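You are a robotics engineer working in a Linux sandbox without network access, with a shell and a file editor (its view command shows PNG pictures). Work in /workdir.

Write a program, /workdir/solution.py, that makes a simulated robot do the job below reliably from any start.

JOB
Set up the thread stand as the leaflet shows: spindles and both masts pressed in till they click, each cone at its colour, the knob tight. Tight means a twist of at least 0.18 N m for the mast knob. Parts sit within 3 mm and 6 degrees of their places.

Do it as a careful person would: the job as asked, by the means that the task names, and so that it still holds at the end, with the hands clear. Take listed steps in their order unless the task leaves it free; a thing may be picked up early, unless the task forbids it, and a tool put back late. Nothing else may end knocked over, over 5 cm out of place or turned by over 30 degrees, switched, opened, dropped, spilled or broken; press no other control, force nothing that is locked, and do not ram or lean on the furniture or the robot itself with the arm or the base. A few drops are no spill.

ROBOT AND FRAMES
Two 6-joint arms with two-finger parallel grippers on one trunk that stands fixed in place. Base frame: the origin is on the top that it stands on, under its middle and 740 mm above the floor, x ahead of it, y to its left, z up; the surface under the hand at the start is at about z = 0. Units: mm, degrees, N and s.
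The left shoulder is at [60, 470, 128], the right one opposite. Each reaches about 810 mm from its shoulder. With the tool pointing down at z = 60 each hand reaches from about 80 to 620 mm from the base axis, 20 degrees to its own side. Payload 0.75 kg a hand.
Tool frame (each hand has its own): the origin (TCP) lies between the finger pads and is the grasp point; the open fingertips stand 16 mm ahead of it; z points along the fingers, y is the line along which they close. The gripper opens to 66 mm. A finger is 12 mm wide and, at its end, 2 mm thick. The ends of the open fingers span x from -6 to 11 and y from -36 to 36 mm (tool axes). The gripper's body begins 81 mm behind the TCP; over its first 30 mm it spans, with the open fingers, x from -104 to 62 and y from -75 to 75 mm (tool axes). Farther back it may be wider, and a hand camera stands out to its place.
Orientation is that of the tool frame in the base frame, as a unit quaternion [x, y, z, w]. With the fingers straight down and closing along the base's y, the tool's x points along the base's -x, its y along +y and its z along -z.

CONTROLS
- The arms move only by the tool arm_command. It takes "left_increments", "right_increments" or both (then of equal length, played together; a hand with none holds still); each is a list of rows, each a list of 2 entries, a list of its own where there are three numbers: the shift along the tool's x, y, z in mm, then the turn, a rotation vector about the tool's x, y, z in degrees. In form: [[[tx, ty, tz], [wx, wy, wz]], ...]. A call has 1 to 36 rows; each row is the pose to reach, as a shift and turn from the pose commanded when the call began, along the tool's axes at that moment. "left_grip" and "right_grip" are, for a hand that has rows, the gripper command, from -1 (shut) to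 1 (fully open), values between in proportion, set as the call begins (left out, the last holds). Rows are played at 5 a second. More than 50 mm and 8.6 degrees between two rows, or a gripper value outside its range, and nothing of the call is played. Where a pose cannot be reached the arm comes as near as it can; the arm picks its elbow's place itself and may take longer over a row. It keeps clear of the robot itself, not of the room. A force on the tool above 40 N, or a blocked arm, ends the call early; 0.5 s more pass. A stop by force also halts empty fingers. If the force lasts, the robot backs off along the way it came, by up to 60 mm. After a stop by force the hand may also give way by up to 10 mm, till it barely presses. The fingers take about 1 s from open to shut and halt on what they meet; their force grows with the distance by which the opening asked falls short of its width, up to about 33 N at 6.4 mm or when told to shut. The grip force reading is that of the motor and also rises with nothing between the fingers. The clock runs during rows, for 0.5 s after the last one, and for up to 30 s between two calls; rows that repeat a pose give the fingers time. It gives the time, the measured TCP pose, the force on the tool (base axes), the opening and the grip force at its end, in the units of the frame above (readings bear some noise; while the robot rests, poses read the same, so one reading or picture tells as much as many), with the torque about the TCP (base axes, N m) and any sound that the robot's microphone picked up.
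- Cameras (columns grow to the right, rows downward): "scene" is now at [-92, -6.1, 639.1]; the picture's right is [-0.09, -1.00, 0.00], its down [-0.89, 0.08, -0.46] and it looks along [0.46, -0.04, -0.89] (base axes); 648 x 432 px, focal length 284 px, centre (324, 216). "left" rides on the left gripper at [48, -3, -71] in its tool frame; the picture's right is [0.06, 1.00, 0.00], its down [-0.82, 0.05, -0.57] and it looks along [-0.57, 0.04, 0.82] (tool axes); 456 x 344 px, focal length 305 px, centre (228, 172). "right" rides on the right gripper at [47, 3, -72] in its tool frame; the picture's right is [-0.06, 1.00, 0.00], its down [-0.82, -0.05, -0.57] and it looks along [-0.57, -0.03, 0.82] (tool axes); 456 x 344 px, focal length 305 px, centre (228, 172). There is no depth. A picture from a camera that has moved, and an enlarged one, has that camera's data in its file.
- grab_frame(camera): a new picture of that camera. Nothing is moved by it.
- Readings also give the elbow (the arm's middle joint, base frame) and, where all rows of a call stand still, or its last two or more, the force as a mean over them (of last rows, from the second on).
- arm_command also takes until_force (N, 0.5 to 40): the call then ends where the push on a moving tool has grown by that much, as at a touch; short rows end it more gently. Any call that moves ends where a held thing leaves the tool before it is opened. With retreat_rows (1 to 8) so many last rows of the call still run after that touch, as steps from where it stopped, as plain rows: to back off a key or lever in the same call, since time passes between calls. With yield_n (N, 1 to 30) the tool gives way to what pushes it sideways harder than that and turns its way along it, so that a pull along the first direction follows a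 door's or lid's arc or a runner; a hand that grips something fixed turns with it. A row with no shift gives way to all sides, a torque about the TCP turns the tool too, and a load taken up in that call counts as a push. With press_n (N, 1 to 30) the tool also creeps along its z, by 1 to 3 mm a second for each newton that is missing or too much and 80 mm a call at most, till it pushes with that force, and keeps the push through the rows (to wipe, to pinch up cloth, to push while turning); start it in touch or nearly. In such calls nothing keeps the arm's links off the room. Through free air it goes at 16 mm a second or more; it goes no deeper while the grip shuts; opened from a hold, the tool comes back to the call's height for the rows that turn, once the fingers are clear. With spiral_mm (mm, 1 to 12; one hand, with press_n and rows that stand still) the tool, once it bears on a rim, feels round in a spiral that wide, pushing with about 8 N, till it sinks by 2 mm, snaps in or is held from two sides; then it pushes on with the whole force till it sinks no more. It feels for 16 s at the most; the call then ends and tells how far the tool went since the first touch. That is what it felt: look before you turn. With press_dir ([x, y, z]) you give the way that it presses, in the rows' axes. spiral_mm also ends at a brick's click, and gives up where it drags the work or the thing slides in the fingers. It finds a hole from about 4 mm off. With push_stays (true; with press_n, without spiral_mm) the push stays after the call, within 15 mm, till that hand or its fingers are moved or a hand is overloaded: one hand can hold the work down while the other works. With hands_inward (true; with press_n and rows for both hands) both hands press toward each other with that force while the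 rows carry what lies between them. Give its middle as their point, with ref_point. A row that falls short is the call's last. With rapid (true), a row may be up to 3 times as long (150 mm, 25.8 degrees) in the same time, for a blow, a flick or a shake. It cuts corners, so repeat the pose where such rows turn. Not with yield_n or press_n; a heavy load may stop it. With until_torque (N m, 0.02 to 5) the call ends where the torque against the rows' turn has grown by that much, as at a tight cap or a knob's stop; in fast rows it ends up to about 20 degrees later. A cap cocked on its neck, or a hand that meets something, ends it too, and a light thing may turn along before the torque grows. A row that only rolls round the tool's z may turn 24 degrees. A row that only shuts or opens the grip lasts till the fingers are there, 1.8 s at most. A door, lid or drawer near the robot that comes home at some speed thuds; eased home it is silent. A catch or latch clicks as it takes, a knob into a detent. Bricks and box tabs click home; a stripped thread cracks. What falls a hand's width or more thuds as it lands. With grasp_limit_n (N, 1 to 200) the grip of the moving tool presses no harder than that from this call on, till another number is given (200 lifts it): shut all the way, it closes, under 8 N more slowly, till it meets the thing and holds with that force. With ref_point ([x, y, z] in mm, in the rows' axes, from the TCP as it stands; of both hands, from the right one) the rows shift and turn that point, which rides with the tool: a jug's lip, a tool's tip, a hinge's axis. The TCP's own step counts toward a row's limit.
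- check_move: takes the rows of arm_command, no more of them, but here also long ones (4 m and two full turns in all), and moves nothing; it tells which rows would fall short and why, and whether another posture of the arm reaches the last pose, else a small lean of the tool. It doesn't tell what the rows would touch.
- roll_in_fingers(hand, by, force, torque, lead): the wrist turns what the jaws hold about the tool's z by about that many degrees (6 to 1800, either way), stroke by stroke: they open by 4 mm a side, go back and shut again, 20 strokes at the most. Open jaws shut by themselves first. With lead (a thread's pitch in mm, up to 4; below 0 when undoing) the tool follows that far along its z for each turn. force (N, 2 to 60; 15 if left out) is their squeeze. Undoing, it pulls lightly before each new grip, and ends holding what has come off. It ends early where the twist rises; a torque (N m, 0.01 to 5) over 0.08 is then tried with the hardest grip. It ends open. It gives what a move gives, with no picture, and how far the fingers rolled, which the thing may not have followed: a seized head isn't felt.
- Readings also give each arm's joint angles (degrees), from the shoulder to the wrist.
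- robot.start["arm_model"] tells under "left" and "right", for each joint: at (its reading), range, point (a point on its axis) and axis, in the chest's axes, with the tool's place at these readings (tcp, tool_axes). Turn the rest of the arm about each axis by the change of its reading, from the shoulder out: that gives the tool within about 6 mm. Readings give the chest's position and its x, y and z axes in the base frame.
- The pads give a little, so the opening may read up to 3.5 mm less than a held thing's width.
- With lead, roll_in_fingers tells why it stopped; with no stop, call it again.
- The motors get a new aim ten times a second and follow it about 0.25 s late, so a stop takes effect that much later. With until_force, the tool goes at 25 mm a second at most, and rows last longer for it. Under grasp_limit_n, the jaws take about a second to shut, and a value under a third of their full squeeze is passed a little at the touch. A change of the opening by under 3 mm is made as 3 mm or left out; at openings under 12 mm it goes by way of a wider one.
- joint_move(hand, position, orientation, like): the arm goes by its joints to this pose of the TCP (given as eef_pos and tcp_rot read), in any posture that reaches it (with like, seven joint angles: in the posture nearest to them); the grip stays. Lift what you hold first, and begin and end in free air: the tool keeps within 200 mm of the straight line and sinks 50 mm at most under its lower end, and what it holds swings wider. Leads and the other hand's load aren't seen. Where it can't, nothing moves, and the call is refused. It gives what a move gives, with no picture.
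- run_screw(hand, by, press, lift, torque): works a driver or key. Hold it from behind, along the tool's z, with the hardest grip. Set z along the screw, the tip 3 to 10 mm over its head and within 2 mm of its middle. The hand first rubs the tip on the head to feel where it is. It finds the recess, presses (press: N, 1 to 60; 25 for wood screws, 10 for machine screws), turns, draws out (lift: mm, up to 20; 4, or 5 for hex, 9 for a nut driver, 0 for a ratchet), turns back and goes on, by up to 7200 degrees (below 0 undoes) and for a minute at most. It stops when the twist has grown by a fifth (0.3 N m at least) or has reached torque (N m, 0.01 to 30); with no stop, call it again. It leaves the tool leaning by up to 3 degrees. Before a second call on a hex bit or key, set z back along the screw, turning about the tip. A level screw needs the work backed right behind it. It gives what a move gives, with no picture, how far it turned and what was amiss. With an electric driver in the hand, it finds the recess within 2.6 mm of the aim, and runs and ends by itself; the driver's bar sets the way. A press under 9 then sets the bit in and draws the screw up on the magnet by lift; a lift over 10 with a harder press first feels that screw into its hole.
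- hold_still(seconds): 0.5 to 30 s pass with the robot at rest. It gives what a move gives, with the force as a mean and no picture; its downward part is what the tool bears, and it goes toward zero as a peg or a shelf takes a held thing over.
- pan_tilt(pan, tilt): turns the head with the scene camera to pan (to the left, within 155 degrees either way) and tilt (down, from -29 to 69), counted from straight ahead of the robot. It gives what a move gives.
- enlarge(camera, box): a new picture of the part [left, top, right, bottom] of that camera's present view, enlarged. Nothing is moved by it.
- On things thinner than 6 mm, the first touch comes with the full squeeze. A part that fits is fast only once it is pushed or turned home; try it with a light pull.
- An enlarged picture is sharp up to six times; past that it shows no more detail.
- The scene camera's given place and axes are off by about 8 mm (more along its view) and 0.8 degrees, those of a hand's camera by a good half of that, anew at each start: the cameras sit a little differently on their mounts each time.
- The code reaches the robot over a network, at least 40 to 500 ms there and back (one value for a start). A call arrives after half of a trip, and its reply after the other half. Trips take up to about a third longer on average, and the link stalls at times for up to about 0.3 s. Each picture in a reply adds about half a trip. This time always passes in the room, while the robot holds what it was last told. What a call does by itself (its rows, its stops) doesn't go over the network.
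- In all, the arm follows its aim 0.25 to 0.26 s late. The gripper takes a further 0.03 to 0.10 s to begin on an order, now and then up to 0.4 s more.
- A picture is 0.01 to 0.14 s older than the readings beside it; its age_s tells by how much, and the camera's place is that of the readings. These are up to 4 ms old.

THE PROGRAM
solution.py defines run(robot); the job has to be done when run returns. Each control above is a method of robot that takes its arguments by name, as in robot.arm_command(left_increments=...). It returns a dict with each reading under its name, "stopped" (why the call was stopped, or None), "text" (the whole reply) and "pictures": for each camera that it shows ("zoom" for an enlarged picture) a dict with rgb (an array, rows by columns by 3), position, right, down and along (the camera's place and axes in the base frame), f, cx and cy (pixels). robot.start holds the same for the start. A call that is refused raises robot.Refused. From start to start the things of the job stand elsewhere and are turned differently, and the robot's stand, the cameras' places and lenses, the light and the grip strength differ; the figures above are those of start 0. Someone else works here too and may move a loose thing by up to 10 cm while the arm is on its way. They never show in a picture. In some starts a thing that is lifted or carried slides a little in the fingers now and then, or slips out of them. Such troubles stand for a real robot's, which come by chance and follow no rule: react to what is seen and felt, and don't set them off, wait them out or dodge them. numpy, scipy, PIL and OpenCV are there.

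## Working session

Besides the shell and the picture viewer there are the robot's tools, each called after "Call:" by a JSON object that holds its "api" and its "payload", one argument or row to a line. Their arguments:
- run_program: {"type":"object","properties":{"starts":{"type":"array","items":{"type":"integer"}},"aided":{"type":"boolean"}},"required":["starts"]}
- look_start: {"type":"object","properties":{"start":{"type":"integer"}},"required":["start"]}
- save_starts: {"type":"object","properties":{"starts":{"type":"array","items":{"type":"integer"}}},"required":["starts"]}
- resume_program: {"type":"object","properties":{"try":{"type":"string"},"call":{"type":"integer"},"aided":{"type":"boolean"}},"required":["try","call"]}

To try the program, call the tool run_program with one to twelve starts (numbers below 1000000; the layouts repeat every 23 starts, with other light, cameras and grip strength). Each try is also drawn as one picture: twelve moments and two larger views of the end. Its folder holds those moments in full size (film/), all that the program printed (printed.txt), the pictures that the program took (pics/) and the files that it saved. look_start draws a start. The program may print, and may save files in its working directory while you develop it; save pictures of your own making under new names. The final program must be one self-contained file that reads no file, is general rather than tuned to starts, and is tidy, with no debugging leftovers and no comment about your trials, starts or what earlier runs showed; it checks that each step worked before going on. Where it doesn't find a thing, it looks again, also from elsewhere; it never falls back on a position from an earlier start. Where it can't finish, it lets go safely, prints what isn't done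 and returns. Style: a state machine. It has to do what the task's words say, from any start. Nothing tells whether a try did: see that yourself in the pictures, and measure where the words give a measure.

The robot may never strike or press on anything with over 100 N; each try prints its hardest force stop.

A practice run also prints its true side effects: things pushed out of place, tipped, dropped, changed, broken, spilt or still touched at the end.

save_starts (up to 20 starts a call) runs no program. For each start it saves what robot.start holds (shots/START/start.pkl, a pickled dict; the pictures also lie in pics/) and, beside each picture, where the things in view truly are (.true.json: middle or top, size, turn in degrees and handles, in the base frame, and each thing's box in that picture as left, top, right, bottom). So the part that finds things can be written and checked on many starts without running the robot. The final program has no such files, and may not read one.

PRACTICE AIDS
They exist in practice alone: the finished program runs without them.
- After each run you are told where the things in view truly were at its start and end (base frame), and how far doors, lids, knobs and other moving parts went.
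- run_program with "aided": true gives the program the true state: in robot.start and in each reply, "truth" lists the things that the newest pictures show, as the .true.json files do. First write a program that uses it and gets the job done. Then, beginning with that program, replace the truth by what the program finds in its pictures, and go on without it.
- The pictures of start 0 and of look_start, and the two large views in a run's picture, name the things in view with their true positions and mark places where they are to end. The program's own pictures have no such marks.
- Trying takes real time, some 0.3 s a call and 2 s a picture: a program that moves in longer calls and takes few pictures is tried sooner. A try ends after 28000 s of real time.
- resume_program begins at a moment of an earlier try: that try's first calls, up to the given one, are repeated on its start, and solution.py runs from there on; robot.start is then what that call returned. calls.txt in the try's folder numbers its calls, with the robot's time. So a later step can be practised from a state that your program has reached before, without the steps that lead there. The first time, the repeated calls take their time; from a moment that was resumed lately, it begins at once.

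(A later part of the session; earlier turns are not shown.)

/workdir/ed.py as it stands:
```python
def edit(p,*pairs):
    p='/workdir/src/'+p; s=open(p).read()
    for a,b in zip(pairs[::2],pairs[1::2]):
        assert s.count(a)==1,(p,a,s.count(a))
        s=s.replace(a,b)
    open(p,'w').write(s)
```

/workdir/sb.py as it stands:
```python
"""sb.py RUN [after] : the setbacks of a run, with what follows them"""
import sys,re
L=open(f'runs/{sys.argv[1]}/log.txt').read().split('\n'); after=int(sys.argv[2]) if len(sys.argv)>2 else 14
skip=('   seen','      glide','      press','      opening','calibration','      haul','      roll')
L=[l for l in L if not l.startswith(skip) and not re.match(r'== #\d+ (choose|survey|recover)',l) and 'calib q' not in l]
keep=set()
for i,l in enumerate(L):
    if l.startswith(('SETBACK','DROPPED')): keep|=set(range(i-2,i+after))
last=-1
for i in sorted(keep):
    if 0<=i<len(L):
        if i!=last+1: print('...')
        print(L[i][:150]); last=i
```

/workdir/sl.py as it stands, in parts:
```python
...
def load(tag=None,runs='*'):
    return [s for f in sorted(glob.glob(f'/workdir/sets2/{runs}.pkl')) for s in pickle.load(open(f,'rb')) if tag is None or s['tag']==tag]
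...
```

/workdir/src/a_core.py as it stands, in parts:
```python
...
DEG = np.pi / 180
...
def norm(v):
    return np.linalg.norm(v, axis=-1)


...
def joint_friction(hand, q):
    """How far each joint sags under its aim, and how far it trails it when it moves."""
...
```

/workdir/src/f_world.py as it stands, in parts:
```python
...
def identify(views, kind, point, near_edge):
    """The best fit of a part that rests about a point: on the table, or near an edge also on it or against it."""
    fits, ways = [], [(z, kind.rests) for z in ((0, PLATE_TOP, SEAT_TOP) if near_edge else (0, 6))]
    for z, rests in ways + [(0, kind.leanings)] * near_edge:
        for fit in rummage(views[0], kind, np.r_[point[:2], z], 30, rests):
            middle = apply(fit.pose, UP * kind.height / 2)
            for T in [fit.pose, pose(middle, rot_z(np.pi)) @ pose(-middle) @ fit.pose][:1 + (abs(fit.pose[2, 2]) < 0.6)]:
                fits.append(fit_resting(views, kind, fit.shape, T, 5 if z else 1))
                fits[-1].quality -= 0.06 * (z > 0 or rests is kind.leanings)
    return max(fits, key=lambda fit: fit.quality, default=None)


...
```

Call:
{"api": "run_program", "payload": {
  "starts": [112,113,114,108,109,110,102,103,104,105,100,99]
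}}

```text
start 112: the program ran to its end; ended at 1081 s after 566 calls; force stops 0; side effects: none; picture: runs/037_start112/film.png
truly, at the start (base frame, mm): thread stand base middle [348.0, 42.0, 20.0], turned -87.0 degrees; cone holder middle [125.0, -71.0, 16.0], turned 176.0 degrees; overlock cone middle [326.0, 345.0, 48.0], turned -165.0 degrees; cone holder middle [103.0, -273.0, 16.0], turned 153.0 degrees; overlock cone middle [97.0, 269.0, 48.0], turned -166.0 degrees; cone holder middle [184.0, -159.0, 16.0], turned 77.0 degrees; overlock cone middle [355.0, 450.0, 48.0], turned 91.0 degrees; cone holder middle [512.0, -84.0, 16.0], turned 157.0 degrees; overlock cone middle [259.0, 480.0, 48.0], turned 4.0 degrees; thread guide bar middle [232.0, 60.0, 7.0], turned -89.0 degrees; spindle middle [398.0, -214.0, 59.0], turned -55.0 degrees; spindle middle [419.0, -245.0, 59.0], turned -55.0 degrees; spindle middle [441.0, -277.0, 59.0], turned -55.0 degrees; spindle middle [463.0, -308.0, 59.0], turned -55.0 degrees; lower mast middle [486.0, -341.0, 83.0], turned -55.0 degrees; mast extension middle [268.0, -294.0, 58.0], turned -87.0 degrees
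truly, at the end (base frame, mm): thread stand base middle [228.0, -60.0, 20.0], turned -83.0 degrees; overlock cone middle [215.0, 84.0, 75.0], turned 156.0 degrees; cone holder middle [239.0, -119.0, 39.0], turned 86.0 degrees; overlock cone middle [224.0, 0.0, 75.0], turned -129.0 degrees; overlock cone middle [238.0, -120.0, 75.0], turned -23.0 degrees; cone holder middle [249.0, -204.0, 39.0], turned 88.0 degrees; overlock cone middle [249.0, -205.0, 75.0], turned -138.0 degrees; thread guide bar middle [232.0, -59.0, 248.0], turned -83.0 degrees; spindle middle [214.0, 85.0, 56.0], turned -98.0 degrees; lower mast middle [231.0, -59.0, 90.0], turned 7.0 degrees; mast extension middle [231.0, -59.0, 209.0], turned -83.0 degrees; mast knob middle [231.0, -59.0, 264.0], turned 154.0 degrees; spindle block middle [440.0, -279.0, 13.0], turned -55.0 degrees; leaflet middle [621.0, 340.0, 133.0], turned -75.0 degrees
The thread stand is set up.

start 113: the program ran to its end; ended at 1076 s after 547 calls; force stops 0; side effects: none; picture: runs/037_start113/film.png
truly, at the start (base frame, mm): thread stand base middle [337.0, 19.0, 20.0], turned -95.0 degrees; cone holder middle [541.0, -21.0, 16.0], turned 67.0 degrees; overlock cone middle [413.0, 276.0, 48.0], turned 179.0 degrees; cone holder middle [101.0, -99.0, 16.0], turned -73.0 degrees; overlock cone middle [327.0, 301.0, 48.0], turned 72.0 degrees; cone holder middle [463.0, 29.0, 16.0], turned 75.0 degrees; overlock cone middle [403.0, 487.0, 48.0], turned 56.0 degrees; cone holder middle [366.0, -344.0, 16.0], turned -54.0 degrees; overlock cone middle [266.0, 491.0, 48.0], turned 101.0 degrees; thread guide bar middle [227.0, 33.0, 7.0], turned -90.0 degrees; spindle middle [584.0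, -137.0, 59.0], turned -122.0 degrees; spindle middle [563.0, -169.0, 59.0], turned -122.0 degrees; spindle middle [543.0, -201.0, 59.0], turned -122.0 degrees; spindle middle [523.0, -234.0, 59.0], turned -122.0 degrees; lower mast middle [502.0, -268.0, 83.0], turned -122.0 degrees; mast extension middle [426.0, -248.0, 58.0], turned -62.0 degrees
truly, at the end (base frame, mm): thread stand base middle [319.0, -118.0, 20.0], turned -87.0 degrees; cone holder middle [329.0, -263.0, 39.0], turned 10.0 degrees; overlock cone middle [316.0, 26.0, 75.0], turned 152.0 degrees; overlock cone middle [320.0, -59.0, 75.0], turned 45.0 degrees; overlock cone middle [327.0, -179.0, 75.0], turned -47.0 degrees; overlock cone middle [329.0, -262.0, 75.0], turned -31.0 degrees; thread guide bar middle [227.0, 33.0, 7.0], turned -90.0 degrees; lower mast middle [323.0, -118.0, 90.0], turned -88.0 degrees; mast extension middle [323.0, -118.0, 209.0], turned -88.0 degrees; mast knob middle [358.0, -456.0, 9.0], turned -39.0 degrees; leaflet middle [629.0, 367.0, 133.0], turned -77.0 degrees; spindle block middle [540.0, -204.0, 13.0], turned -122.0 degrees
choose: no hand can get the guide bar to its place
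choose: no hand can get the guide bar to its place
choose: no hand can get the guide bar to its place
choose: no hand can get the guide bar to its place
choose: no hand can get the guide bar to its place
choose: no hand can get the guide bar to its place
choose: no hand can get the guide bar to its place
choose: no hand can get the guide bar to its place
choose: no hand can get the guide bar to its place
Not done: 1 x guide bar, 1 x knob

start 114: the program ran to its end; ended at 615 s after 265 calls; force stops 0; side effects: none; picture: runs/037_start114/film.png
truly, at the start (base frame, mm): thread stand base middle [357.0, 36.0, 20.0], turned -96.0 degrees; cone holder middle [481.0, -36.0, 16.0], turned -12.0 degrees; overlock cone middle [433.0, 313.0, 48.0], turned -38.0 degrees; cone holder middle [161.0, -330.0, 16.0], turned -1.0 degrees; overlock cone middle [168.0, 290.0, 48.0], turned 119.0 degrees; cone holder middle [161.0, -179.0, 16.0], turned 166.0 degrees; overlock cone middle [328.0, 300.0, 48.0], turned 93.0 degrees; cone holder middle [504.0, -339.0, 16.0], turned -119.0 degrees; overlock cone middle [187.0, 408.0, 48.0], turned 140.0 degrees; thread guide bar middle [228.0, 73.0, 7.0], turned -100.0 degrees; spindle middle [382.0, -229.0, 59.0], turned -84.0 degrees; spindle middle [386.0, -267.0, 59.0], turned -84.0 degrees; spindle middle [390.0, -305.0, 59.0], turned -84.0 degrees; spindle middle [395.0, -343.0, 59.0], turned -84.0 degrees; lower mast middle [399.0, -382.0, 83.0], turned -84.0 degrees; mast extension middle [248.0, -232.0, 58.0], turned -116.0 degrees
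truly, at the end (base frame, mm): thread stand base middle [298.0, -130.0, 20.0], turned -111.0 degrees; cone holder middle [481.0, -36.0, 16.0], turned -12.0 degrees; overlock cone middle [433.0, 313.0, 48.0], turned -38.0 degrees; cone holder middle [161.0, -330.0, 16.0], turned -1.0 degrees; overlock cone middle [168.0, 290.0, 48.0], turned 119.0 degrees; cone holder middle [161.0, -179.0, 16.0], turned 166.0 degrees; overlock cone middle [328.0, 300.0, 48.0], turned 93.0 degrees; cone holder middle [504.0, -339.0, 16.0], turned -119.0 degrees; overlock cone middle [187.0, 408.0, 48.0], turned 140.0 degrees; thread guide bar middle [228.0, 73.0, 7.0], turned -100.0 degrees; spindle middle [387.0, -225.0, 62.0], turned -122.0 degrees; spindle middle [335.0, -243.0, 26.0], turned -97.0 degrees; spindle middle [386.0, -293.0, 59.0], turned -97.0 degrees; spindle middle [321.0, -316.0, 6.0], turned 178.0 degrees; lower mast middle [401.0, -370.0, 83.0], turned -83.0 degrees; mast extension middle [300.0, -348.0, 58.0], turned 177.0 degrees
place: the right arm was stopped: stopped in row 5 (right hand): the held thing left the tool; the commanded pose is now the measured one
CRASH
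hunt: can't multiply sequence by non-int of type 'numpy.bool'
CRASH
hunt: can't multiply sequence by non-int of type 'numpy.bool'
CRASH
hunt: can't multiply sequence by non-int of type 'numpy.bool'
CRASH
hunt: can't multiply sequence by non-int of type 'numpy.bool'
CRASH
hunt: can't multiply sequence by non-int of type 'numpy.bool'
CRASH
hunt: can't multiply sequence by non-int of type 'numpy.bool'
CRASH
hunt: can't multiply sequence by non-int of type 'numpy.bool'
CRASH
hunt: can't multiply sequence by non-int of type 'numpy.bool'
Not done: 4 x spindle, 4 x cone holder, 4 x cone, 1 x lower mast, 1 x mast extension, 1 x guide bar, 1 x knob

start 108: the program ran to its end; ended at 1075 s after 563 calls; force stops 0; side effects: none; picture: runs/037_start108/film.png
truly, at the start (base frame, mm): thread stand base middle [329.0, 25.0, 20.0], turned -99.0 degrees; cone holder middle [123.0, -28.0, 16.0], turned 155.0 degrees; overlock cone middle [309.0, 311.0, 48.0], turned 180.0 degrees; cone holder middle [524.0, -375.0, 16.0], turned 86.0 degrees; overlock cone middle [102.0, 177.0, 48.0], turned 177.0 degrees; cone holder middle [111.0, 76.0, 16.0], turned 150.0 degrees; overlock cone middle [402.0, 341.0, 48.0], turned 86.0 degrees; cone holder middle [462.0, -228.0, 16.0], turned -84.0 degrees; overlock cone middle [134.0, 278.0, 48.0], turned -164.0 degrees; thread guide bar middle [223.0, 19.0, 7.0], turned -91.0 degrees; spindle middle [350.0, -225.0, 59.0], turned -94.0 degrees; spindle middle [348.0, -263.0, 59.0], turned -94.0 degrees; spindle middle [345.0, -301.0, 59.0], turned -94.0 degrees; spindle middle [343.0, -338.0, 59.0], turned -94.0 degrees; lower mast middle [340.0, -378.0, 83.0], turned -94.0 degrees; mast extension middle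 [274.0, -252.0, 58.0], turned -58.0 degrees
truly, at the end (base frame, mm): thread stand base middle [226.0, -76.0, 20.0], turned -118.0 degrees; overlock cone middle [299.0, 51.0, 75.0], turned 151.0 degrees; overlock cone middle [258.0, -26.0, 75.0], turned -168.0 degrees; cone holder middle [258.0, -25.0, 39.0], turned 136.0 degrees; overlock cone middle [202.0, -132.0, 75.0], turned 72.0 degrees; overlock cone middle [161.0, -207.0, 75.0], turned -88.0 degrees; thread guide bar middle [230.0, -78.0, 248.0], turned 61.0 degrees; spindle middle [299.0, 50.0, 56.0], turned -119.0 degrees; lower mast middle [229.0, -78.0, 90.0], turned -28.0 degrees; mast extension middle [229.0, -78.0, 209.0], turned -28.0 degrees; mast knob middle [229.0, -78.0, 264.0], turned -170.0 degrees; spindle block middle [341.0, -306.0, 13.0], turned -93.0 degrees; leaflet middle [596.0, 257.0, 133.0], turned -97.0 degrees
The thread stand is set up.

start 109: the program ran to its end; ended at 405 s after 232 calls; force stops 0; side effects: none; picture: runs/037_start109/film.png
truly, at the start (base frame, mm): thread stand base middle [340.0, 28.0, 20.0], turned -88.0 degrees; cone holder middle [84.0, -248.0, 16.0], turned 55.0 degrees; overlock cone middle [404.0, 321.0, 48.0], turned -75.0 degrees; cone holder middle [475.0, -333.0, 16.0], turned -117.0 degrees; overlock cone middle [194.0, 303.0, 48.0], turned 71.0 degrees; cone holder middle [486.0, -10.0, 16.0], turned -83.0 degrees; overlock cone middle [299.0, 293.0, 48.0], turned -79.0 degrees; cone holder middle [219.0, -406.0, 16.0], turned -21.0 degrees; overlock cone middle [386.0, 447.0, 48.0], turned -71.0 degrees; thread guide bar middle [141.0, 89.0, 7.0], turned -74.0 degrees; spindle middle [387.0, -202.0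, 59.0], turned -92.0 degrees; spindle middle [386.0, -240.0, 59.0], turned -92.0 degrees; spindle middle [385.0, -278.0, 59.0], turned -92.0 degrees; spindle middle [384.0, -316.0, 59.0], turned -92.0 degrees; lower mast middle [383.0, -356.0, 83.0], turned -92.0 degrees; mast extension middle [343.0, -409.0, 58.0], turned -99.0 degrees
truly, at the end (base frame, mm): thread stand base middle [340.0, 28.0, 20.0], turned -88.0 degrees; cone holder middle [84.0, -248.0, 16.0], turned 55.0 degrees; overlock cone middle [404.0, 321.0, 48.0], turned -75.0 degrees; cone holder middle [475.0, -333.0, 16.0], turned -117.0 degrees; overlock cone middle [194.0, 303.0, 48.0], turned 71.0 degrees; cone holder middle [486.0, -10.0, 16.0], turned -83.0 degrees; overlock cone middle [299.0, 293.0, 48.0], turned -79.0 degrees; cone holder middle [219.0, -406.0, 16.0], turned -21.0 degrees; overlock cone middle [386.0, 447.0, 48.0], turned -71.0 degrees; thread guide bar middle [141.0, 89.0, 7.0], turned -74.0 degrees; spindle middle [387.0, -202.0, 59.0], turned -92.0 degrees; spindle middle [386.0, -240.0, 59.0], turned -92.0 degrees; spindle middle [385.0, -278.0, 59.0], turned -92.0 degrees; spindle middle [384.0, -316.0, 59.0], turned -92.0 degrees; lower mast middle [383.0, -356.0, 83.0], turned -92.0 degrees; mast extension middle [343.0, -409.0, 58.0], turned -99.0 degrees
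CRASH
hunt: can't multiply sequence by non-int of type 'numpy.bool'
CRASH
hunt: can't multiply sequence by non-int of type 'numpy.bool'
CRASH
hunt: can't multiply sequence by non-int of type 'numpy.bool'
CRASH
hunt: can't multiply sequence by non-int of type 'numpy.bool'
CRASH
hunt: can't multiply sequence by non-int of type 'numpy.bool'
CRASH
hunt: can't multiply sequence by non-int of type 'numpy.bool'
CRASH
hunt: can't multiply sequence by non-int of type 'numpy.bool'
CRASH
hunt: can't multiply sequence by non-int of type 'numpy.bool'
CRASH
hunt: can't multiply sequence by non-int of type 'numpy.bool'
Not done: 4 x spindle, 4 x cone holder, 4 x cone, 1 x lower mast, 1 x mast extension, 1 x guide bar, 1 x knob

start 110: the program ran to its end; ended at 1174 s after 577 calls; force stops 0; side effects: none; picture: runs/037_start110/film.png
truly, at the start (base frame, mm): thread stand base middle [527.0, 12.0, 20.0], turned 177.0 degrees; cone holder middle [529.0, -198.0, 16.0], turned -85.0 degrees; overlock cone middle [440.0, 313.0, 48.0], turned -169.0 degrees; cone holder middle [164.0, -302.0, 16.0], turned 126.0 degrees; overlock cone middle [293.0, 301.0, 48.0], turned -55.0 degrees; cone holder middle [524.0, -402.0, 16.0], turned 131.0 degrees; overlock cone middle [406.0, 417.0, 48.0], turned 50.0 degrees; cone holder middle [321.0, -410.0, 16.0], turned -106.0 degrees; overlock cone middle [287.0, 481.0, 48.0], turned 96.0 degrees; thread guide bar middle [320.0, -136.0, 7.0], turned -178.0 degrees; spindle middle [390.0, -229.0, 59.0], turned -85.0 degrees; spindle middle [393.0, -266.0, 59.0], turned -85.0 degrees; spindle middle [397.0, -304.0, 59.0], turned -85.0 degrees; spindle middle [400.0, -342.0, 59.0], turned -85.0 degrees; lower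 mast middle [404.0, -382.0, 83.0], turned -85.0 degrees; mast extension middle [326.0, -337.0, 58.0], turned -63.0 degrees
truly, at the end (base frame, mm): thread stand base middle [182.0, -55.0, 20.0], turned -145.0 degrees; cone holder middle [233.0, -24.0, 39.0], turned -50.0 degrees; overlock cone middle [304.0, 25.0, 75.0], turned 151.0 degrees; cone holder middle [303.0, 25.0, 39.0], turned -125.0 degrees; overlock cone middle [234.0, -25.0, 75.0], turned -95.0 degrees; overlock cone middle [136.0, -93.0, 75.0], turned -16.0 degrees; overlock cone middle [66.0, -142.0, 75.0], turned -98.0 degrees; thread guide bar middle [184.0, -58.0, 248.0], turned -145.0 degrees; lower mast middle [184.0, -57.0, 90.0], turned -55.0 degrees; mast extension middle [184.0, -57.0, 209.0], turned -55.0 degrees; mast knob middle [184.0, -57.0, 264.0], turned 12.0 degrees; spindle block middle [394.0, -308.0, 13.0], turned -83.0 degrees; leaflet middle [617.0, 349.0, 133.0], turned -85.0 degrees
The thread stand is set up.

start 102: the program ran to its end; ended at 1163 s after 625 calls; force stops 0; side effects: none; picture: runs/037_start102/film.png
truly, at the start (base frame, mm): thread stand base middle [319.0, 30.0, 20.0], turned -88.0 degrees; cone holder middle [573.0, -75.0, 16.0], turned -138.0 degrees; overlock cone middle [408.0, 299.0, 48.0], turned -112.0 degrees; cone holder middle [310.0, -393.0, 16.0], turned 117.0 degrees; overlock cone middle [201.0, 227.0, 48.0], turned -170.0 degrees; cone holder middle [490.0, -12.0, 16.0], turned 71.0 degrees; overlock cone middle [467.0, 405.0, 48.0], turned 171.0 degrees; cone holder middle [311.0, -210.0, 16.0], turned -103.0 degrees; overlock cone middle [260.0, 486.0, 48.0], turned 119.0 degrees; thread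 guide bar middle [174.0, -23.0, 7.0], turned -75.0 degrees; spindle middle [447.0, -203.0, 59.0], turned -107.0 degrees; spindle middle [436.0, -239.0, 59.0], turned -107.0 degrees; spindle middle [425.0, -275.0, 59.0], turned -107.0 degrees; spindle middle [415.0, -312.0, 59.0], turned -107.0 degrees; lower mast middle [403.0, -350.0, 83.0], turned -107.0 degrees; mast extension middle [259.0, -281.0, 58.0], turned -77.0 degrees
truly, at the end (base frame, mm): thread stand base middle [205.0, -84.0, 20.0], turned -147.0 degrees; overlock cone middle [328.0, -8.0, 75.0], turned -138.0 degrees; overlock cone middle [258.0, -55.0, 75.0], turned -167.0 degrees; overlock cone middle [158.0, -120.0, 75.0], turned 99.0 degrees; overlock cone middle [85.0, -167.0, 75.0], turned 153.0 degrees; thread guide bar middle [207.0, -87.0, 248.0], turned -147.0 degrees; lower mast middle [207.0, -87.0, 90.0], turned -57.0 degrees; mast extension middle [207.0, -87.0, 209.0], turned -57.0 degrees; mast knob middle [207.0, -87.0, 264.0], turned 70.0 degrees; spindle block middle [423.0, -279.0, 13.0], turned -106.0 degrees; leaflet middle [627.0, 361.0, 133.0], turned -93.0 degrees
pick: the orange cone is not where it was
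The thread stand is set up.

start 103: the program ran to its end; ended at 1200 s after 576 calls; force stops 0; side effects: none; picture: runs/037_start103/film.png
truly, at the start (base frame, mm): thread stand base middle [331.0, 21.0, 20.0], turned -89.0 degrees; cone holder middle [468.0, -108.0, 16.0], turned 80.0 degrees; overlock cone middle [381.0, 348.0, 48.0], turned -115.0 degrees; cone holder middle [178.0, -223.0, 16.0], turned 110.0 degrees; overlock cone middle [151.0, 295.0, 48.0], turned -175.0 degrees; cone holder middle [265.0, -229.0, 16.0], turned 80.0 degrees; overlock cone middle [445.0, 472.0, 48.0], turned -92.0 degrees; cone holder middle [97.0, -50.0, 16.0], turned -4.0 degrees; overlock cone middle [218.0, 414.0, 48.0], turned 110.0 degrees; thread guide bar middle [234.0, 30.0, 7.0], turned -86.0 degrees; spindle middle [473.0, -232.0, 59.0], turned -64.0 degrees; spindle middle [489.0, -266.0, 59.0], turned -64.0 degrees; spindle middle [506.0, -300.0, 59.0], turned -64.0 degrees; spindle middle [522.0, -335.0, 59.0], turned -64.0 degrees; lower mast middle [539.0, -371.0, 83.0], turned -64.0 degrees; mast extension middle [260.0, -386.0, 58.0], turned -52.0 degrees
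truly, at the end (base frame, mm): thread stand base middle [356.0, -145.0, 20.0], turned -78.0 degrees; overlock cone middle [329.0, -4.0, 75.0], turned -163.0 degrees; cone holder middle [373.0, -203.0, 39.0], turned 92.0 degrees; overlock cone middle [346.0, -87.0, 75.0], turned 93.0 degrees; overlock cone middle [373.0, -203.0, 75.0], turned 145.0 degrees; cone holder middle [390.0, -286.0, 39.0], turned -97.0 degrees; overlock cone middle [391.0, -286.0, 75.0], turned 77.0 degrees; thread guide bar middle [360.0, -145.0, 248.0], turned 102.0 degrees; lower mast middle [360.0, -145.0, 90.0], turned 12.0 degrees; mast extension middle [360.0, -145.0, 209.0], turned 12.0 degrees; mast knob middle [360.0, -145.0, 264.0], turned 45.0 degrees; spindle block middle [504.0, -304.0, 13.0], turned -64.0 degrees; leaflet middle [631.0, 254.0, 133.0], turned -99.0 degrees
The thread stand is set up.

start 104: the program ran to its end; ended at 1091 s after 608 calls; force stops 0; side effects: none; picture: runs/037_start104/film.png
truly, at the start (base frame, mm): thread stand base middle [323.0, -30.0, 20.0], turned -85.0 degrees; cone holder middle [51.0, -118.0, 16.0], turned 96.0 degrees; overlock cone middle [339.0, 237.0, 48.0], turned -58.0 degrees; cone holder middle [549.0, -245.0, 16.0], turned 82.0 degrees; overlock cone middle [141.0, 203.0, 48.0], turned -110.0 degrees; cone holder middle [129.0, -298.0, 16.0], turned -129.0 degrees; overlock cone middle [237.0, 293.0, 48.0], turned 43.0 degrees; cone holder middle [215.0, -332.0, 16.0], turned -87.0 degrees; overlock cone middle [134.0, 305.0, 48.0], turned 160.0 degrees; thread guide bar middle [161.0, -36.0, 7.0], turned 79.0 degrees; spindle middle [336.0, -276.0, 59.0], turned -83.0 degrees; spindle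 middle [341.0, -313.0, 59.0], turned -83.0 degrees; spindle middle [345.0, -351.0, 59.0], turned -83.0 degrees; spindle middle [350.0, -389.0, 59.0], turned -83.0 degrees; lower mast middle [354.0, -429.0, 83.0], turned -83.0 degrees; mast extension middle [272.0, -312.0, 58.0], turned -94.0 degrees
truly, at the end (base frame, mm): thread stand base middle [270.0, -94.0, 20.0], turned -98.0 degrees; overlock cone middle [296.0, 49.0, 75.0], turned -82.0 degrees; cone holder middle [252.0, -237.0, 39.0], turned 106.0 degrees; overlock cone middle [281.0, -34.0, 75.0], turned -42.0 degrees; overlock cone middle [264.0, -155.0, 75.0], turned 95.0 degrees; overlock cone middle [254.0, -238.0, 75.0], turned 167.0 degrees; thread guide bar middle [274.0, -94.0, 248.0], turned 81.0 degrees; spindle middle [295.0, 49.0, 56.0], turned -113.0 degrees; lower mast middle [274.0, -94.0, 90.0], turned -99.0 degrees; mast extension middle [274.0, -94.0, 209.0], turned -98.0 degrees; mast knob middle [274.0, -94.0, 264.0], turned 7.0 degrees; spindle block middle [344.0, -354.0, 13.0], turned -84.0 degrees; leaflet middle [544.0, 190.0, 133.0], turned -101.0 degrees
pick: the lower mast is not where it was
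The thread stand is set up.

start 105: the program ran to its end; ended at 749 s after 402 calls; force stops 0; side effects: none; picture: runs/037_start105/film.png
truly, at the start (base frame, mm): thread stand base middle [361.0, 32.0, 20.0], turned -95.0 degrees; cone holder middle [174.0, -303.0, 16.0], turned 44.0 degrees; overlock cone middle [450.0, 278.0, 48.0], turned -105.0 degrees; cone holder middle [619.0, -217.0, 16.0], turned -16.0 degrees; overlock cone middle [175.0, 300.0, 48.0], turned 107.0 degrees; cone holder middle [586.0, -99.0, 16.0], turned 124.0 degrees; overlock cone middle [416.0, 399.0, 48.0], turned 158.0 degrees; cone holder middle [483.0, -118.0, 16.0], turned 62.0 degrees; overlock cone middle [226.0, 466.0, 48.0], turned 131.0 degrees; thread guide bar middle [209.0, 13.0, 7.0], turned 74.0 degrees; spindle middle [406.0, -204.0, 59.0], turned -92.0 degrees; spindle middle [404.0, -242.0, 59.0], turned -92.0 degrees; spindle middle [403.0, -280.0, 59.0], turned -92.0 degrees; spindle middle [402.0, -318.0, 59.0], turned -92.0 degrees; lower mast middle [400.0, -358.0, 83.0], turned -92.0 degrees; mast extension middle [222.0, -232.0, 58.0], turned -86.0 degrees
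truly, at the end (base frame, mm): thread stand base middle [190.0, -71.0, 20.0], turned -134.0 degrees; cone holder middle [293.0, 31.0, 39.0], turned 1.0 degrees; overlock cone middle [450.0, 278.0, 48.0], turned -105.0 degrees; cone holder middle [619.0, -217.0, 16.0], turned -16.0 degrees; overlock cone middle [175.0, 300.0, 48.0], turned 107.0 degrees; cone holder middle [588.0, -99.0, 16.0], turned 119.0 degrees; overlock cone middle [416.0, 399.0, 48.0], turned 158.0 degrees; cone holder middle [233.0, -30.0, 39.0], turned 94.0 degrees; overlock cone middle [226.0, 466.0, 48.0], turned 131.0 degrees; thread guide bar middle [177.0, 116.0, 7.0], turned 59.0 degrees; spindle middle [292.0, 32.0, 56.0], turned 1.0 degrees; spindle middle [234.0, -30.0, 56.0], turned -59.0 degrees; spindle middle [151.0, -117.0, 56.0], turned -43.0 degrees; spindle middle [92.0, -178.0, 56.0], turned -13.0 degrees; lower mast middle [399.0, -359.0, 83.0], turned -92.0 degrees; mast extension middle [222.0, -232.0, 58.0], turned -86.0 degrees
pick: the fingers did not get hold of the cone holder
CRASH
review: can't multiply sequence by non-int of type 'numpy.bool'
CRASH
review: can't multiply sequence by non-int of type 'numpy.bool'
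CRASH
review: can't multiply sequence by non-int of type 'numpy.bool'
CRASH
review: can't multiply sequence by non-int of type 'numpy.bool'
CRASH
review: can't multiply sequence by non-int of type 'numpy.bool'
CRASH
review: can't multiply sequence by non-int of type 'numpy.bool'
CRASH
review: can't multiply sequence by non-int of type 'numpy.bool'
CRASH
review: can't multiply sequence by non-int of type 'numpy.bool'
Not done: 2 x cone holder, 4 x cone, 1 x lower mast, 1 x mast extension, 1 x guide bar, 1 x knob

start 100: the program ran to its end; ended at 767 s after 416 calls; force stops 0; side effects: none; picture: runs/037_start100/film.png
truly, at the start (base frame, mm): thread stand base middle [334.0, 42.0, 20.0], turned -92.0 degrees; cone holder middle [214.0, -410.0, 16.0], turned 47.0 degrees; overlock cone middle [432.0, 299.0, 48.0], turned -99.0 degrees; cone holder middle [554.0, -193.0, 16.0], turned -17.0 degrees; overlock cone middle [248.0, 281.0, 48.0], turned 104.0 degrees; cone holder middle [465.0, -7.0, 16.0], turned 113.0 degrees; overlock cone middle [379.0, 465.0, 48.0], turned 37.0 degrees; cone holder middle [163.0, -306.0, 16.0], turned -17.0 degrees; overlock cone middle [233.0, 486.0, 48.0], turned 21.0 degrees; thread guide bar middle [194.0, 29.0, 7.0], turned 107.0 degrees; spindle middle [401.0, -258.0, 59.0], turned -89.0 degrees; spindle middle [402.0, -296.0, 59.0], turned -89.0 degrees; spindle middle [403.0, -334.0, 59.0], turned -89.0 degrees; spindle middle [403.0, -372.0, 59.0], turned -89.0 degrees; lower mast middle [404.0, -412.0, 83.0], turned -89.0 degrees; mast extension middle [335.0, -352.0, 58.0], turned -71.0 degrees
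truly, at the end (base frame, mm): thread stand base middle [232.0, -69.0, 20.0], turned -59.0 degrees; cone holder middle [267.0, -118.0, 39.0], turned -12.0 degrees; overlock cone middle [432.0, 299.0, 48.0], turned -99.0 degrees; cone holder middle [554.0, -195.0, 16.0], turned -17.0 degrees; overlock cone middle [188.0, 270.0, 48.0], turned 105.0 degrees; cone holder middle [160.0, 57.0, 39.0], turned 102.0 degrees; overlock cone middle [379.0, 465.0, 48.0], turned 37.0 degrees; cone holder middle [203.0, -16.0, 39.0], turned -91.0 degrees; overlock cone middle [233.0, 486.0, 48.0], turned 21.0 degrees; thread guide bar middle [176.0, -194.0, 7.0], turned 120.0 degrees; spindle middle [160.0, 57.0, 56.0], turned -14.0 degrees; spindle middle [204.0, -16.0, 56.0], turned -42.0 degrees; spindle middle [266.0, -118.0, 56.0], turned -57.0 degrees; spindle middle [310.0, -191.0, 56.0], turned -43.0 degrees; lower mast middle [404.0, -413.0, 83.0], turned -88.0 degrees; mast extension middle [335.0, -352.0, 58.0], turned -71.0 degrees
pick: the fingers did not get hold of the cone holder
CRASH
review: can't multiply sequence by non-int of type 'numpy.bool'
CRASH
review: can't multiply sequence by non-int of type 'numpy.bool'
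CRASH
review: can't multiply sequence by non-int of type 'numpy.bool'
CRASH
review: can't multiply sequence by non-int of type 'numpy.bool'
CRASH
review: can't multiply sequence by non-int of type 'numpy.bool'
CRASH
review: can't multiply sequence by non-int of type 'numpy.bool'
CRASH
review: can't multiply sequence by non-int of type 'numpy.bool'
CRASH
review: can't multiply sequence by non-int of type 'numpy.bool'
Not done: 1 x cone holder, 4 x cone, 1 x lower mast, 1 x mast extension, 1 x guide bar, 1 x knob

start 99: the program ran to its end; ended at 1184 s after 607 calls; force stops 0; side effects: none; picture: runs/037_start99/film.png
truly, at the start (base frame, mm): thread stand base middle [522.0, -22.0, 20.0], turned -11.0 degrees; cone holder middle [547.0, -221.0, 16.0], turned 141.0 degrees; overlock cone middle [357.0, 182.0, 48.0], turned -120.0 degrees; cone holder middle [146.0, -122.0, 16.0], turned 164.0 degrees; overlock cone middle [242.0, 272.0, 48.0], turned 4.0 degrees; cone holder middle [137.0, 0.0, 16.0], turned -39.0 degrees; overlock cone middle [319.0, 394.0, 48.0], turned -53.0 degrees; cone holder middle [283.0, -173.0, 16.0], turned 109.0 degrees; overlock cone middle [300.0, 494.0, 48.0], turned 2.0 degrees; thread guide bar middle [269.0, 42.0, 7.0], turned -93.0 degrees; spindle middle [419.0, -210.0, 59.0], turned -91.0 degrees; spindle middle [418.0, -248.0, 59.0], turned -91.0 degrees; spindle middle [418.0, -286.0, 59.0], turned -91.0 degrees; spindle middle [417.0, -324.0, 59.0], turned -91.0 degrees; lower mast middle [416.0, -364.0, 83.0], turned -91.0 degrees; mast extension middle [292.0, -346.0, 58.0], turned -112.0 degrees
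truly, at the end (base frame, mm): thread stand base middle [251.0, -72.0, 20.0], turned 18.0 degrees; overlock cone middle [113.0, -113.0, 75.0], turned -161.0 degrees; overlock cone middle [193.0, -87.0, 75.0], turned 22.0 degrees; overlock cone middle [306.0, -49.0, 75.0], turned -138.0 degrees; overlock cone middle [388.0, -23.0, 75.0], turned 20.0 degrees; thread guide bar middle [250.0, -68.0, 248.0], turned 18.0 degrees; lower mast middle [250.0, -68.0, 90.0], turned -72.0 degrees; mast extension middle [250.0, -68.0, 209.0], turned -72.0 degrees; mast knob middle [250.0, -68.0, 264.0], turned -163.0 degrees; leaflet middle [543.0, 294.0, 133.0], turned -85.0 degrees; spindle block middle [417.0, -288.0, 13.0], turned -91.0 degrees
haul: the right arm was stopped: stopped in row 2 (right hand): the held thing left the tool; the commanded pose is now the measured one
pick: the knob is not where it was
The thread stand is set up.
```

```bash
cd /workdir && python3 - <<'EOF'
from ed import edit
edit('f_world.py','ways + [(0, kind.leanings)] * near_edge:','ways + [(0, kind.leanings if near_edge else [])]:')
EOF
for s in 114 109 105 100; do echo "=== $s"; python3 sb.py 037_start$s 3 | grep -v "^  File\|^    \|Traceback\|^TypeError" | head -12; done; grep -B12 -m1 SETBACK runs/037_start114/log.txt | cut -c1-220;  grep -B14 -m1 SETBACK runs/037_start105/log.txt | cut -c1-200; grep -B14 -m1 SETBACK runs/037_start100/log.txt | cut -c1-200
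```

```text
=== 114
...
== #109 place t=264
SETBACK place the right arm was stopped: stopped in row 5 (right hand): the held thing left the tool; the commanded pose is now the measured one
== #119 hunt t=274
   hunt spindle 0.94 [ 455. -247.    6.] lean 90
...

SETBACK hunt can't multiply sequence by non-int of type 'numpy.bool'
== #138 hunt t=317
   hunt spindle 0.91 [ 460. -249.    6.] lean 90
...

=== 109
...

SETBACK hunt can't multiply sequence by non-int of type 'numpy.bool'
== #62 hunt t=127
   hunt knob 0.63 [ 389. -458.    9.] lean 0
...

SETBACK hunt can't multiply sequence by non-int of type 'numpy.bool'
== #84 hunt t=162
   hunt knob 0.66 [ 389. -457.    9.] lean 0
...

=== 105
...
   #288 holder q=0.84 n=42 d [-2.6  3.1 -1.5 -0.   0.1  0. ] at [592.9 -90.8  -1.5]
   #290 holder q=0.96 n=52 d [-0.1 -0.1  0.4  0.   0.1  0. ] at [592.9 -90.9  -1.2]
SETBACK pick the fingers did not get hold of the cone holder
== #304 review t=578
...

SETBACK review can't multiply sequence by non-int of type 'numpy.bool'
== #317 review t=600
...

SETBACK review can't multiply sequence by non-int of type 'numpy.bool'
=== 100
...
   #301 holder q=0.93 n=52 d [-3.  -0.2  0.4 -0.   0.   0. ] at [ 558.8 -192.2    0.4]
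   #303 holder q=0.95 n=52 d [-0.2 -0.1  0.5  0.   0.1 -0. ] at [ 558.6 -192.2    0.9]
SETBACK pick the fingers did not get hold of the cone holder
== #318 review t=592
...

SETBACK review can't multiply sequence by non-int of type 'numpy.bool'
== #331 review t=614
...

SETBACK review can't multiply sequence by non-int of type 'numpy.bool'
== #101 pick t=246
pick spindle [ 389.25 -229.47   15.  ] lean 0 to -145.0 [353.59  10.3   12.7 ] lean 0 right tilt 10 10 cost 0.2
   #103 spindle q=0.89 n=49 d [-6.1  0.4  0.4 -0.   0.  -0. ] at [ 385.8 -224.4   15.4]
      glide [ 1.8  -0.18  0.5 ] [-0.2  0.2 -0.2] z 97.6 [0.7, 1.2, 1.5]
   #105 spindle q=0.79 n=43 d [-0.1 -0.5  0.3 -0.  -0.  -0. ] at [ 385.4 -224.6   15.7]
      glide [-0.34  0.33 -0.42] [-0.1 -0.1  0.1] z 93.0 [3.8, 2.5, 0.2]
      glide [-0.21 -0.77 -0.39] [ 0.1 -0.3  0. ] z 89.0 [-0.8, -0.3, 1.3]
      opening 0 10.8 32.7
      held [-0.8   0.98  1.82 -0.02  0.17  0.01]
      glide [-0.04  0.45 -0.21] [ 0.   0.4 -0.1] z 122.2 [0.4, 0.3, -2.5]
== #109 place t=264
      #110 arm_command ['stopped in row 5 (right hand): the held thing left the tool; the commanded pose is now the measured one']
SETBACK place the right arm was stopped: stopped in row 5 (right hand): the held thing left the tool; the commanded pose is now the measured one
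      glide [ 0.07 -0.14  0.81] [ 0.1 -0.2  0. ] z 55.1 [2.3, 0.0, 2.0]
      glide [-0.02 -0.24 -0.44] [-0.2 -0.1  0.1] z 48.1 [0.5, -3.7, 4.9]
      opening 54 53.8 0.1
      glide [ 0.04  0.82 -3.39] [-0.5  0.3 -0. ] z 84.4 [-0.2, -0.4, -2.2]
   #286 placed_holder q=0.76 n=27 d [-0.  -0.2 -1.  -0.1 -0.3  0. ] at [239.6 -26.2  22.2]
== #286 choose t=552
== #286 pick t=552
pick cone holder [596.97 -91.15   0.  ] lean 0 to 60.0 [ 158.34 -114.31   23.2 ] lean 0 right tilt 30 30 cost 2.6
   #288 holder q=0.84 n=42 d [-2.6  3.1 -1.5 -0.   0.1  0. ] at [592.9 -90.8  -1.5]
      glide [-1.22 -2.19 -3.76] [-0.3  0.4  0.1] z 30.8 [-5.3, -3.1, 0.8]
   #290 holder q=0.96 n=52 d [-0.1 -0.1  0.4  0.   0.1  0. ] at [592.9 -90.9  -1.2]
      glide [-0.49 -1.35 -1.76] [-0.   0.1  0.1] z 26.9 [-5.7, -3.7, 0.6]
      glide [-1.03 -1.8  -3.05] [-0.3  0.5  0. ] z 23.4 [-5.0, -2.3, 0.8]
      opening 0 45.1 32.6
SETBACK pick the fingers did not get hold of the cone holder
      glide [ 0.65  0.46 -0.53] [ 0.  -0.2  0.2] z 81.6 [-0.8, 0.3, -1.9]
   #299 placed_holder q=0.81 n=34 d [-0.2  0.7 -0.4 -0.1  0.2  0. ] at [ 270.5 -117.1   22.8]
== #299 choose t=569
== #299 pick t=569
pick cone holder [ 561.82 -192.8     0.  ] lean 0 to 145.0 [ 313.92 -190.43   23.2 ] lean 0 right tilt 10 10 cost 1.3
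   #301 holder q=0.93 n=52 d [-3.  -0.2  0.4 -0.   0.   0. ] at [ 558.8 -192.2    0.4]
      glide [-2.34  0.15 -1.98] [-0.2  0.4 -0.2] z 34.0 [-0.9, 0.1, 0.9]
   #303 holder q=0.95 n=52 d [-0.2 -0.1  0.5  0.   0.1 -0. ] at [ 558.6 -192.2    0.9]
      glide [-0.1  -0.33  0.15] [ 0.  -0.   0.2] z 29.7 [0.8, 0.6, 0.6]
      glide [-0.3  -0.47 -3.39] [-0.2  0.1  0. ] z 25.7 [-3.2, -1.1, 0.9]
      glide [1.85 0.49 4.36] [ 0.1 -0.4 -0.2] z 25.7 [-0.8, -0.2, -1.9]
      glide [ 0.65 -0.03  3.29] [ 0.  -0.3  0.1] z 25.7 [4.8, 2.4, -0.7]
      glide [-1.41 -1.46 -6.24] [-0.4  0.3  0.4] z 25.7 [-2.7, -0.5, -0.1]
      opening 0 46.6 33.0
SETBACK pick the fingers did not get hold of the cone holder
```

```bash
cd /workdir && cat > t_rev.py <<'EOF'
from off import *
import sys
R=[]
for f in sorted(glob.glob('runs/03[57]_*/trace.pkl')):
    tr=pickle.load(open(f,'rb')); last={}; rows=[]
    for hand,aim,aims,q,F,stopped,op,call in tr:
        if hand in last and not stopped and norm(np.array(F[:3]))<5.5 and last[hand][1]<5.5:
            q0=last[hand][0]; sag0,band0=joint_friction(hand,q0); t0=np.clip((aim-q0-sag0)/band0,-1,1)
            sag,band=joint_friction(hand,q); path=np.vstack([aim,aims]); d=np.diff(path,axis=0)
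            for j in (0,1,2,4):
                s=d[:,j][np.abs(d[:,j])>1e-5]
                if len(s) and (np.all(s>0) or np.all(s<0)) and abs(t0[j])>0.9:
                    way=np.sign(s[0]); want=aims[-1][j]-sag[j]-band[j]*way
                    if 0.1*DEG<(want-q0[j])*way<3*DEG:
                        rows.append((hand=='right',j,way!=np.sign(t0[j]),way,(q[j]-want)*way/DEG,band[j]/DEG,(want-q0[j])*way/DEG))
        last[hand]=(q,norm(np.array(F[:3])))
    rows=np.array(rows,float); R.append(rows)
    out=f[5:-10].ljust(14)
    for j in (1,2):
        for rev in (0,1):
            r=rows[(rows[:,0]==1)&(rows[:,1]==j)&(rows[:,2]==rev)]
            out+=' j%d%s n%3d %5.2f±%.2f'%(j,'R' if rev else ' ',len(r),r[:,4].mean() if len(r) else 0,r[:,4].std() if len(r) else 0)
    print(out)
R=np.vstack(R)
for j in (1,2):
  for rev in (0,1):
    for lo,hi in ((0,.9),(.9,1.05),(1.05,1.2),(1.2,1.3),(1.3,2)) if j==1 else ((0,2),):
        r=R[(R[:,1]==j)&(R[:,2]==rev)&(R[:,5]>lo)&(R[:,5]<=hi)]
        if len(r): print(j,rev,lo,hi,len(r),'%.2f±%.2f'%(r[:,4].mean(),r[:,4].std()),' by way',[round(r[r[:,3]==w][:,4].mean(),2) for w in (-1,1)])
EOF
python3 t_rev.py 2>/dev/null
```

```text
035_start14    j1  n 84  0.00±0.15 j1R n 19  0.14±0.15 j2  n 87  0.01±0.25 j2R n 18  0.09±0.19
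035_start15    j1  n 70  0.02±0.17 j1R n 20  0.06±0.18 j2  n 90 -0.03±0.25 j2R n 13  0.17±0.29
035_start19    j1  n 67  0.02±0.14 j1R n  8 -0.08±0.08 j2  n 69 -0.00±0.17 j2R n 13 -0.05±0.22
035_start2     j1  n 75  0.02±0.14 j1R n 16  0.05±0.16 j2  n 85  0.00±0.23 j2R n 10  0.21±0.29
035_start3     j1  n 76 -0.01±0.13 j1R n  7  0.07±0.18 j2  n 81  0.03±0.19 j2R n  2 -0.10±0.19
035_start9     j1  n 79  0.03±0.17 j1R n 19  0.21±0.23 j2  n 79 -0.02±0.34 j2R n 28  0.14±0.34
037_start100   j1  n 54  0.02±0.15 j1R n  7  0.09±0.13 j2  n 51 -0.01±0.20 j2R n 10  0.30±0.38
037_start102   j1  n 71  0.03±0.18 j1R n 12  0.16±0.20 j2  n 69  0.03±0.22 j2R n 17  0.01±0.32
037_start103   j1  n 83  0.01±0.14 j1R n  3 -0.17±0.20 j2  n 80 -0.00±0.23 j2R n 11 -0.20±0.32
037_start104   j1  n 81 -0.00±0.17 j1R n 15 -0.03±0.14 j2  n 80  0.02±0.21 j2R n 17  0.00±0.24
037_start105   j1  n 47 -0.01±0.14 j1R n  4  0.02±0.24 j2  n 43  0.03±0.18 j2R n  6 -0.24±0.27
037_start108   j1  n 73  0.01±0.18 j1R n  8 -0.07±0.14 j2  n 73 -0.00±0.22 j2R n 12  0.09±0.42
037_start109   j1  n  6  0.08±0.12 j1R n  0  0.00±0.00 j2  n  0  0.00±0.00 j2R n  0  0.00±0.00
037_start110   j1  n 74  0.02±0.13 j1R n 15  0.03±0.15 j2  n 73  0.02±0.21 j2R n 15  0.12±0.27
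037_start112   j1  n 61 -0.00±0.13 j1R n 10  0.05±0.19 j2  n 62 -0.00±0.19 j2R n  6  0.07±0.38
037_start113   j1  n 48  0.01±0.16 j1R n 10  0.06±0.18 j2  n 58 -0.03±0.24 j2R n 12  0.19±0.30
037_start114   j1  n  6  0.09±0.24 j1R n  1 -0.25±0.00 j2  n  7  0.06±0.21 j2R n  0  0.00±0.00
037_start99    j1  n 78  0.03±0.15 j1R n 14  0.03±0.16 j2  n 80  0.00±0.23 j2R n 14  0.12±0.21
1 0 0 0.9 268 0.02±0.15  by way [np.float64(-0.14), np.float64(0.02)]
1 0 0.9 1.05 578 0.01±0.14  by way [np.float64(0.03), np.float64(0.01)]
1 0 1.05 1.2 408 0.01±0.16  by way [np.float64(0.02), np.float64(0.01)]
1 0 1.2 1.3 199 0.00±0.17  by way [np.float64(0.05), np.float64(0.0)]
1 0 1.3 2 3 0.01±0.15  by way [np.float64(nan), np.float64(0.01)]
1 1 0 0.9 29 0.07±0.22  by way [np.float64(0.06), np.float64(0.09)]
1 1 0.9 1.05 84 0.05±0.17  by way [np.float64(0.1), np.float64(-0.0)]
1 1 1.05 1.2 91 0.06±0.19  by way [np.float64(0.11), np.float64(0.03)]
1 1 1.2 1.3 32 0.05±0.22  by way [np.float64(-0.06), np.float64(0.17)]
2 0 0 2 1456 0.00±0.23  by way [np.float64(-0.03), np.float64(0.0)]
2 1 0 2 239 0.10±0.33  by way [np.float64(0.22), np.float64(-0.01)]
```

```bash
cd /workdir && grep -v "^  File\|^    [a-z^~]\|Traceback\|^TypeError\|   seen\|calib q\|^$" runs/037_start114/log.txt | sed -n '14,200p' | grep -v "      glide\|      haul" | cut -c1-170 | head -70
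```

```text
   #43 extension q=0.80 n=76 d [-0.6  1.   1.3  0.  -0.   2.3] at [ 252.9 -228.     1.7]
      opening 0 14.9 32.7
      held [ 0.36  0.52 -0.16  0.04 -0.48  0.06]
== #47 place t=117
   #49 held_extension q=0.75 n=54 d [ 1.  -0.   3.7  0.5 -2.8  0. ] at [ 314.3 -344.5   28.2]
      opening 35.3 35.0 0.1
== #54 choose t=135
== #54 make_room t=135
== #54 haul t=135
   #56 base q=0.88 n=102 d [-0.1  0.   0.   0.   0.  -0.1] at [361.   40.7   0. ]
      opening 0 55.5 32.8
      opening 66 65.7 0.1
   #66 base q=0.97 n=105 d [-2.7  1.1  0.  -0.   0.  -2.4] at [331.6 -11.2   0. ]
== #66 make_room t=157
== #66 haul t=157
   #69 base q=0.91 n=63 d [ 0.  -0.2 -0.  -0.   0.  -0. ] at [331.4 -11.2  -0. ]
      opening 0 54.2 32.5
      opening 66 66.0 0.1
   #81 base q=0.93 n=65 d [-0.7 -8.2 -0.  -0.   0.  -3.3] at [ 303.8 -125.5    0. ]
== #81 make_room t=191
== #81 survey t=191
== #88 calibrate t=198
calibration [1.2 1.6 3.3 1.3 1.8 1.2 1.  2.2 1.5 2.1 1.6 1.5 1.4 0.9 0.9 1.6 1.7 0.7 3.  1.2 1.6 1.  2.1 1.2] [ 304.5  -126.14   -1.92] [0.95 0.03 0.1  0.12 1.65 0.19] [ 
== #101 choose t=246
== #101 pick t=246
pick spindle [ 389.25 -229.47   15.  ] lean 0 to -145.0 [353.59  10.3   12.7 ] lean 0 right tilt 10 10 cost 0.2
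   #103 spindle q=0.89 n=49 d [-6.1  0.4  0.4 -0.   0.  -0. ] at [ 385.8 -224.4   15.4]
   #105 spindle q=0.79 n=43 d [-0.1 -0.5  0.3 -0.  -0.  -0. ] at [ 385.4 -224.6   15.7]
      opening 0 10.8 32.7
      held [-0.8   0.98  1.82 -0.02  0.17  0.01]
== #109 place t=264
      #110 arm_command ['stopped in row 5 (right hand): the held thing left the tool; the commanded pose is now the measured one']
SETBACK place the right arm was stopped: stopped in row 5 (right hand): the held thing left the tool; the commanded pose is now the measured one
== #110 recover t=266
      opening 30 30.1 0.0
== #112 survey t=270
== #119 choose t=274
== #119 hunt t=274
   hunt spindle 0.94 [ 455. -247.    6.] lean 90
   hunt spindle 0.58 [ 337. -236.   29.] lean 90
   hunt spindle 0.54 [ 328. -315.    6.] lean 90
   hunt spindle 0.31 [ 376. -214.   43.] lean 0
       ~~~^^^^^^^^^^^^^^^^^^^^^^^^^^^^^^^^^^^^^^^^^^^^^^^^^^^^^^^^^^^^^^^^^^^^^^^^^^^^
           ~~~~~~~~~~~~^^^^^^^
                                                                   ~~~~~~~~^^^^^^^^^^^^^^^^^^^^^^^^^^^^^^^^^^
                           ~~~~~~~~~~~~~~~~~~~~~^~~~~~~~~~~
SETBACK hunt can't multiply sequence by non-int of type 'numpy.bool'
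== #129 recover t=306
      opening 66 66.0 0.1
== #131 survey t=310
== #138 choose t=317
== #138 hunt t=317
   hunt spindle 0.91 [ 460. -249.    6.] lean 90
   hunt spindle 0.58 [ 338. -236.   29.] lean 90
   hunt spindle 0.56 [ 328. -315.    6.] lean 90
   hunt spindle 0.39 [ 313. -266.   29.] lean 90
       ~~~^^^^^^^^^^^^^^^^^^^^^^^^^^^^^^^^^^^^^^^^^^^^^^^^^^^^^^^^^^^^^^^^^^^^^^^^^^^^
           ~~~~~~~~~~~~^^^^^^^
                                                                   ~~~~~~~~^^^^^^^^^^^^^^^^^^^^^^^^^^^^^^^^^^
                           ~~~~~~~~~~~~~~~~~~~~~^~~~~~~~~~~
SETBACK hunt can't multiply sequence by non-int of type 'numpy.bool'
== #148 recover t=349
      opening 66 66.0 0.0
== #150 survey t=353
== #157 choose t=360
== #157 hunt t=360
   hunt spindle 0.85 [ 460. -249.    6.] lean 90
   hunt spindle 0.60 [ 338. -236.   29.] lean 90
   hunt spindle 0.54 [ 328. -315.    6.] lean 90
   hunt spindle 0.35 [ 313. -266.   29.] lean 90
```

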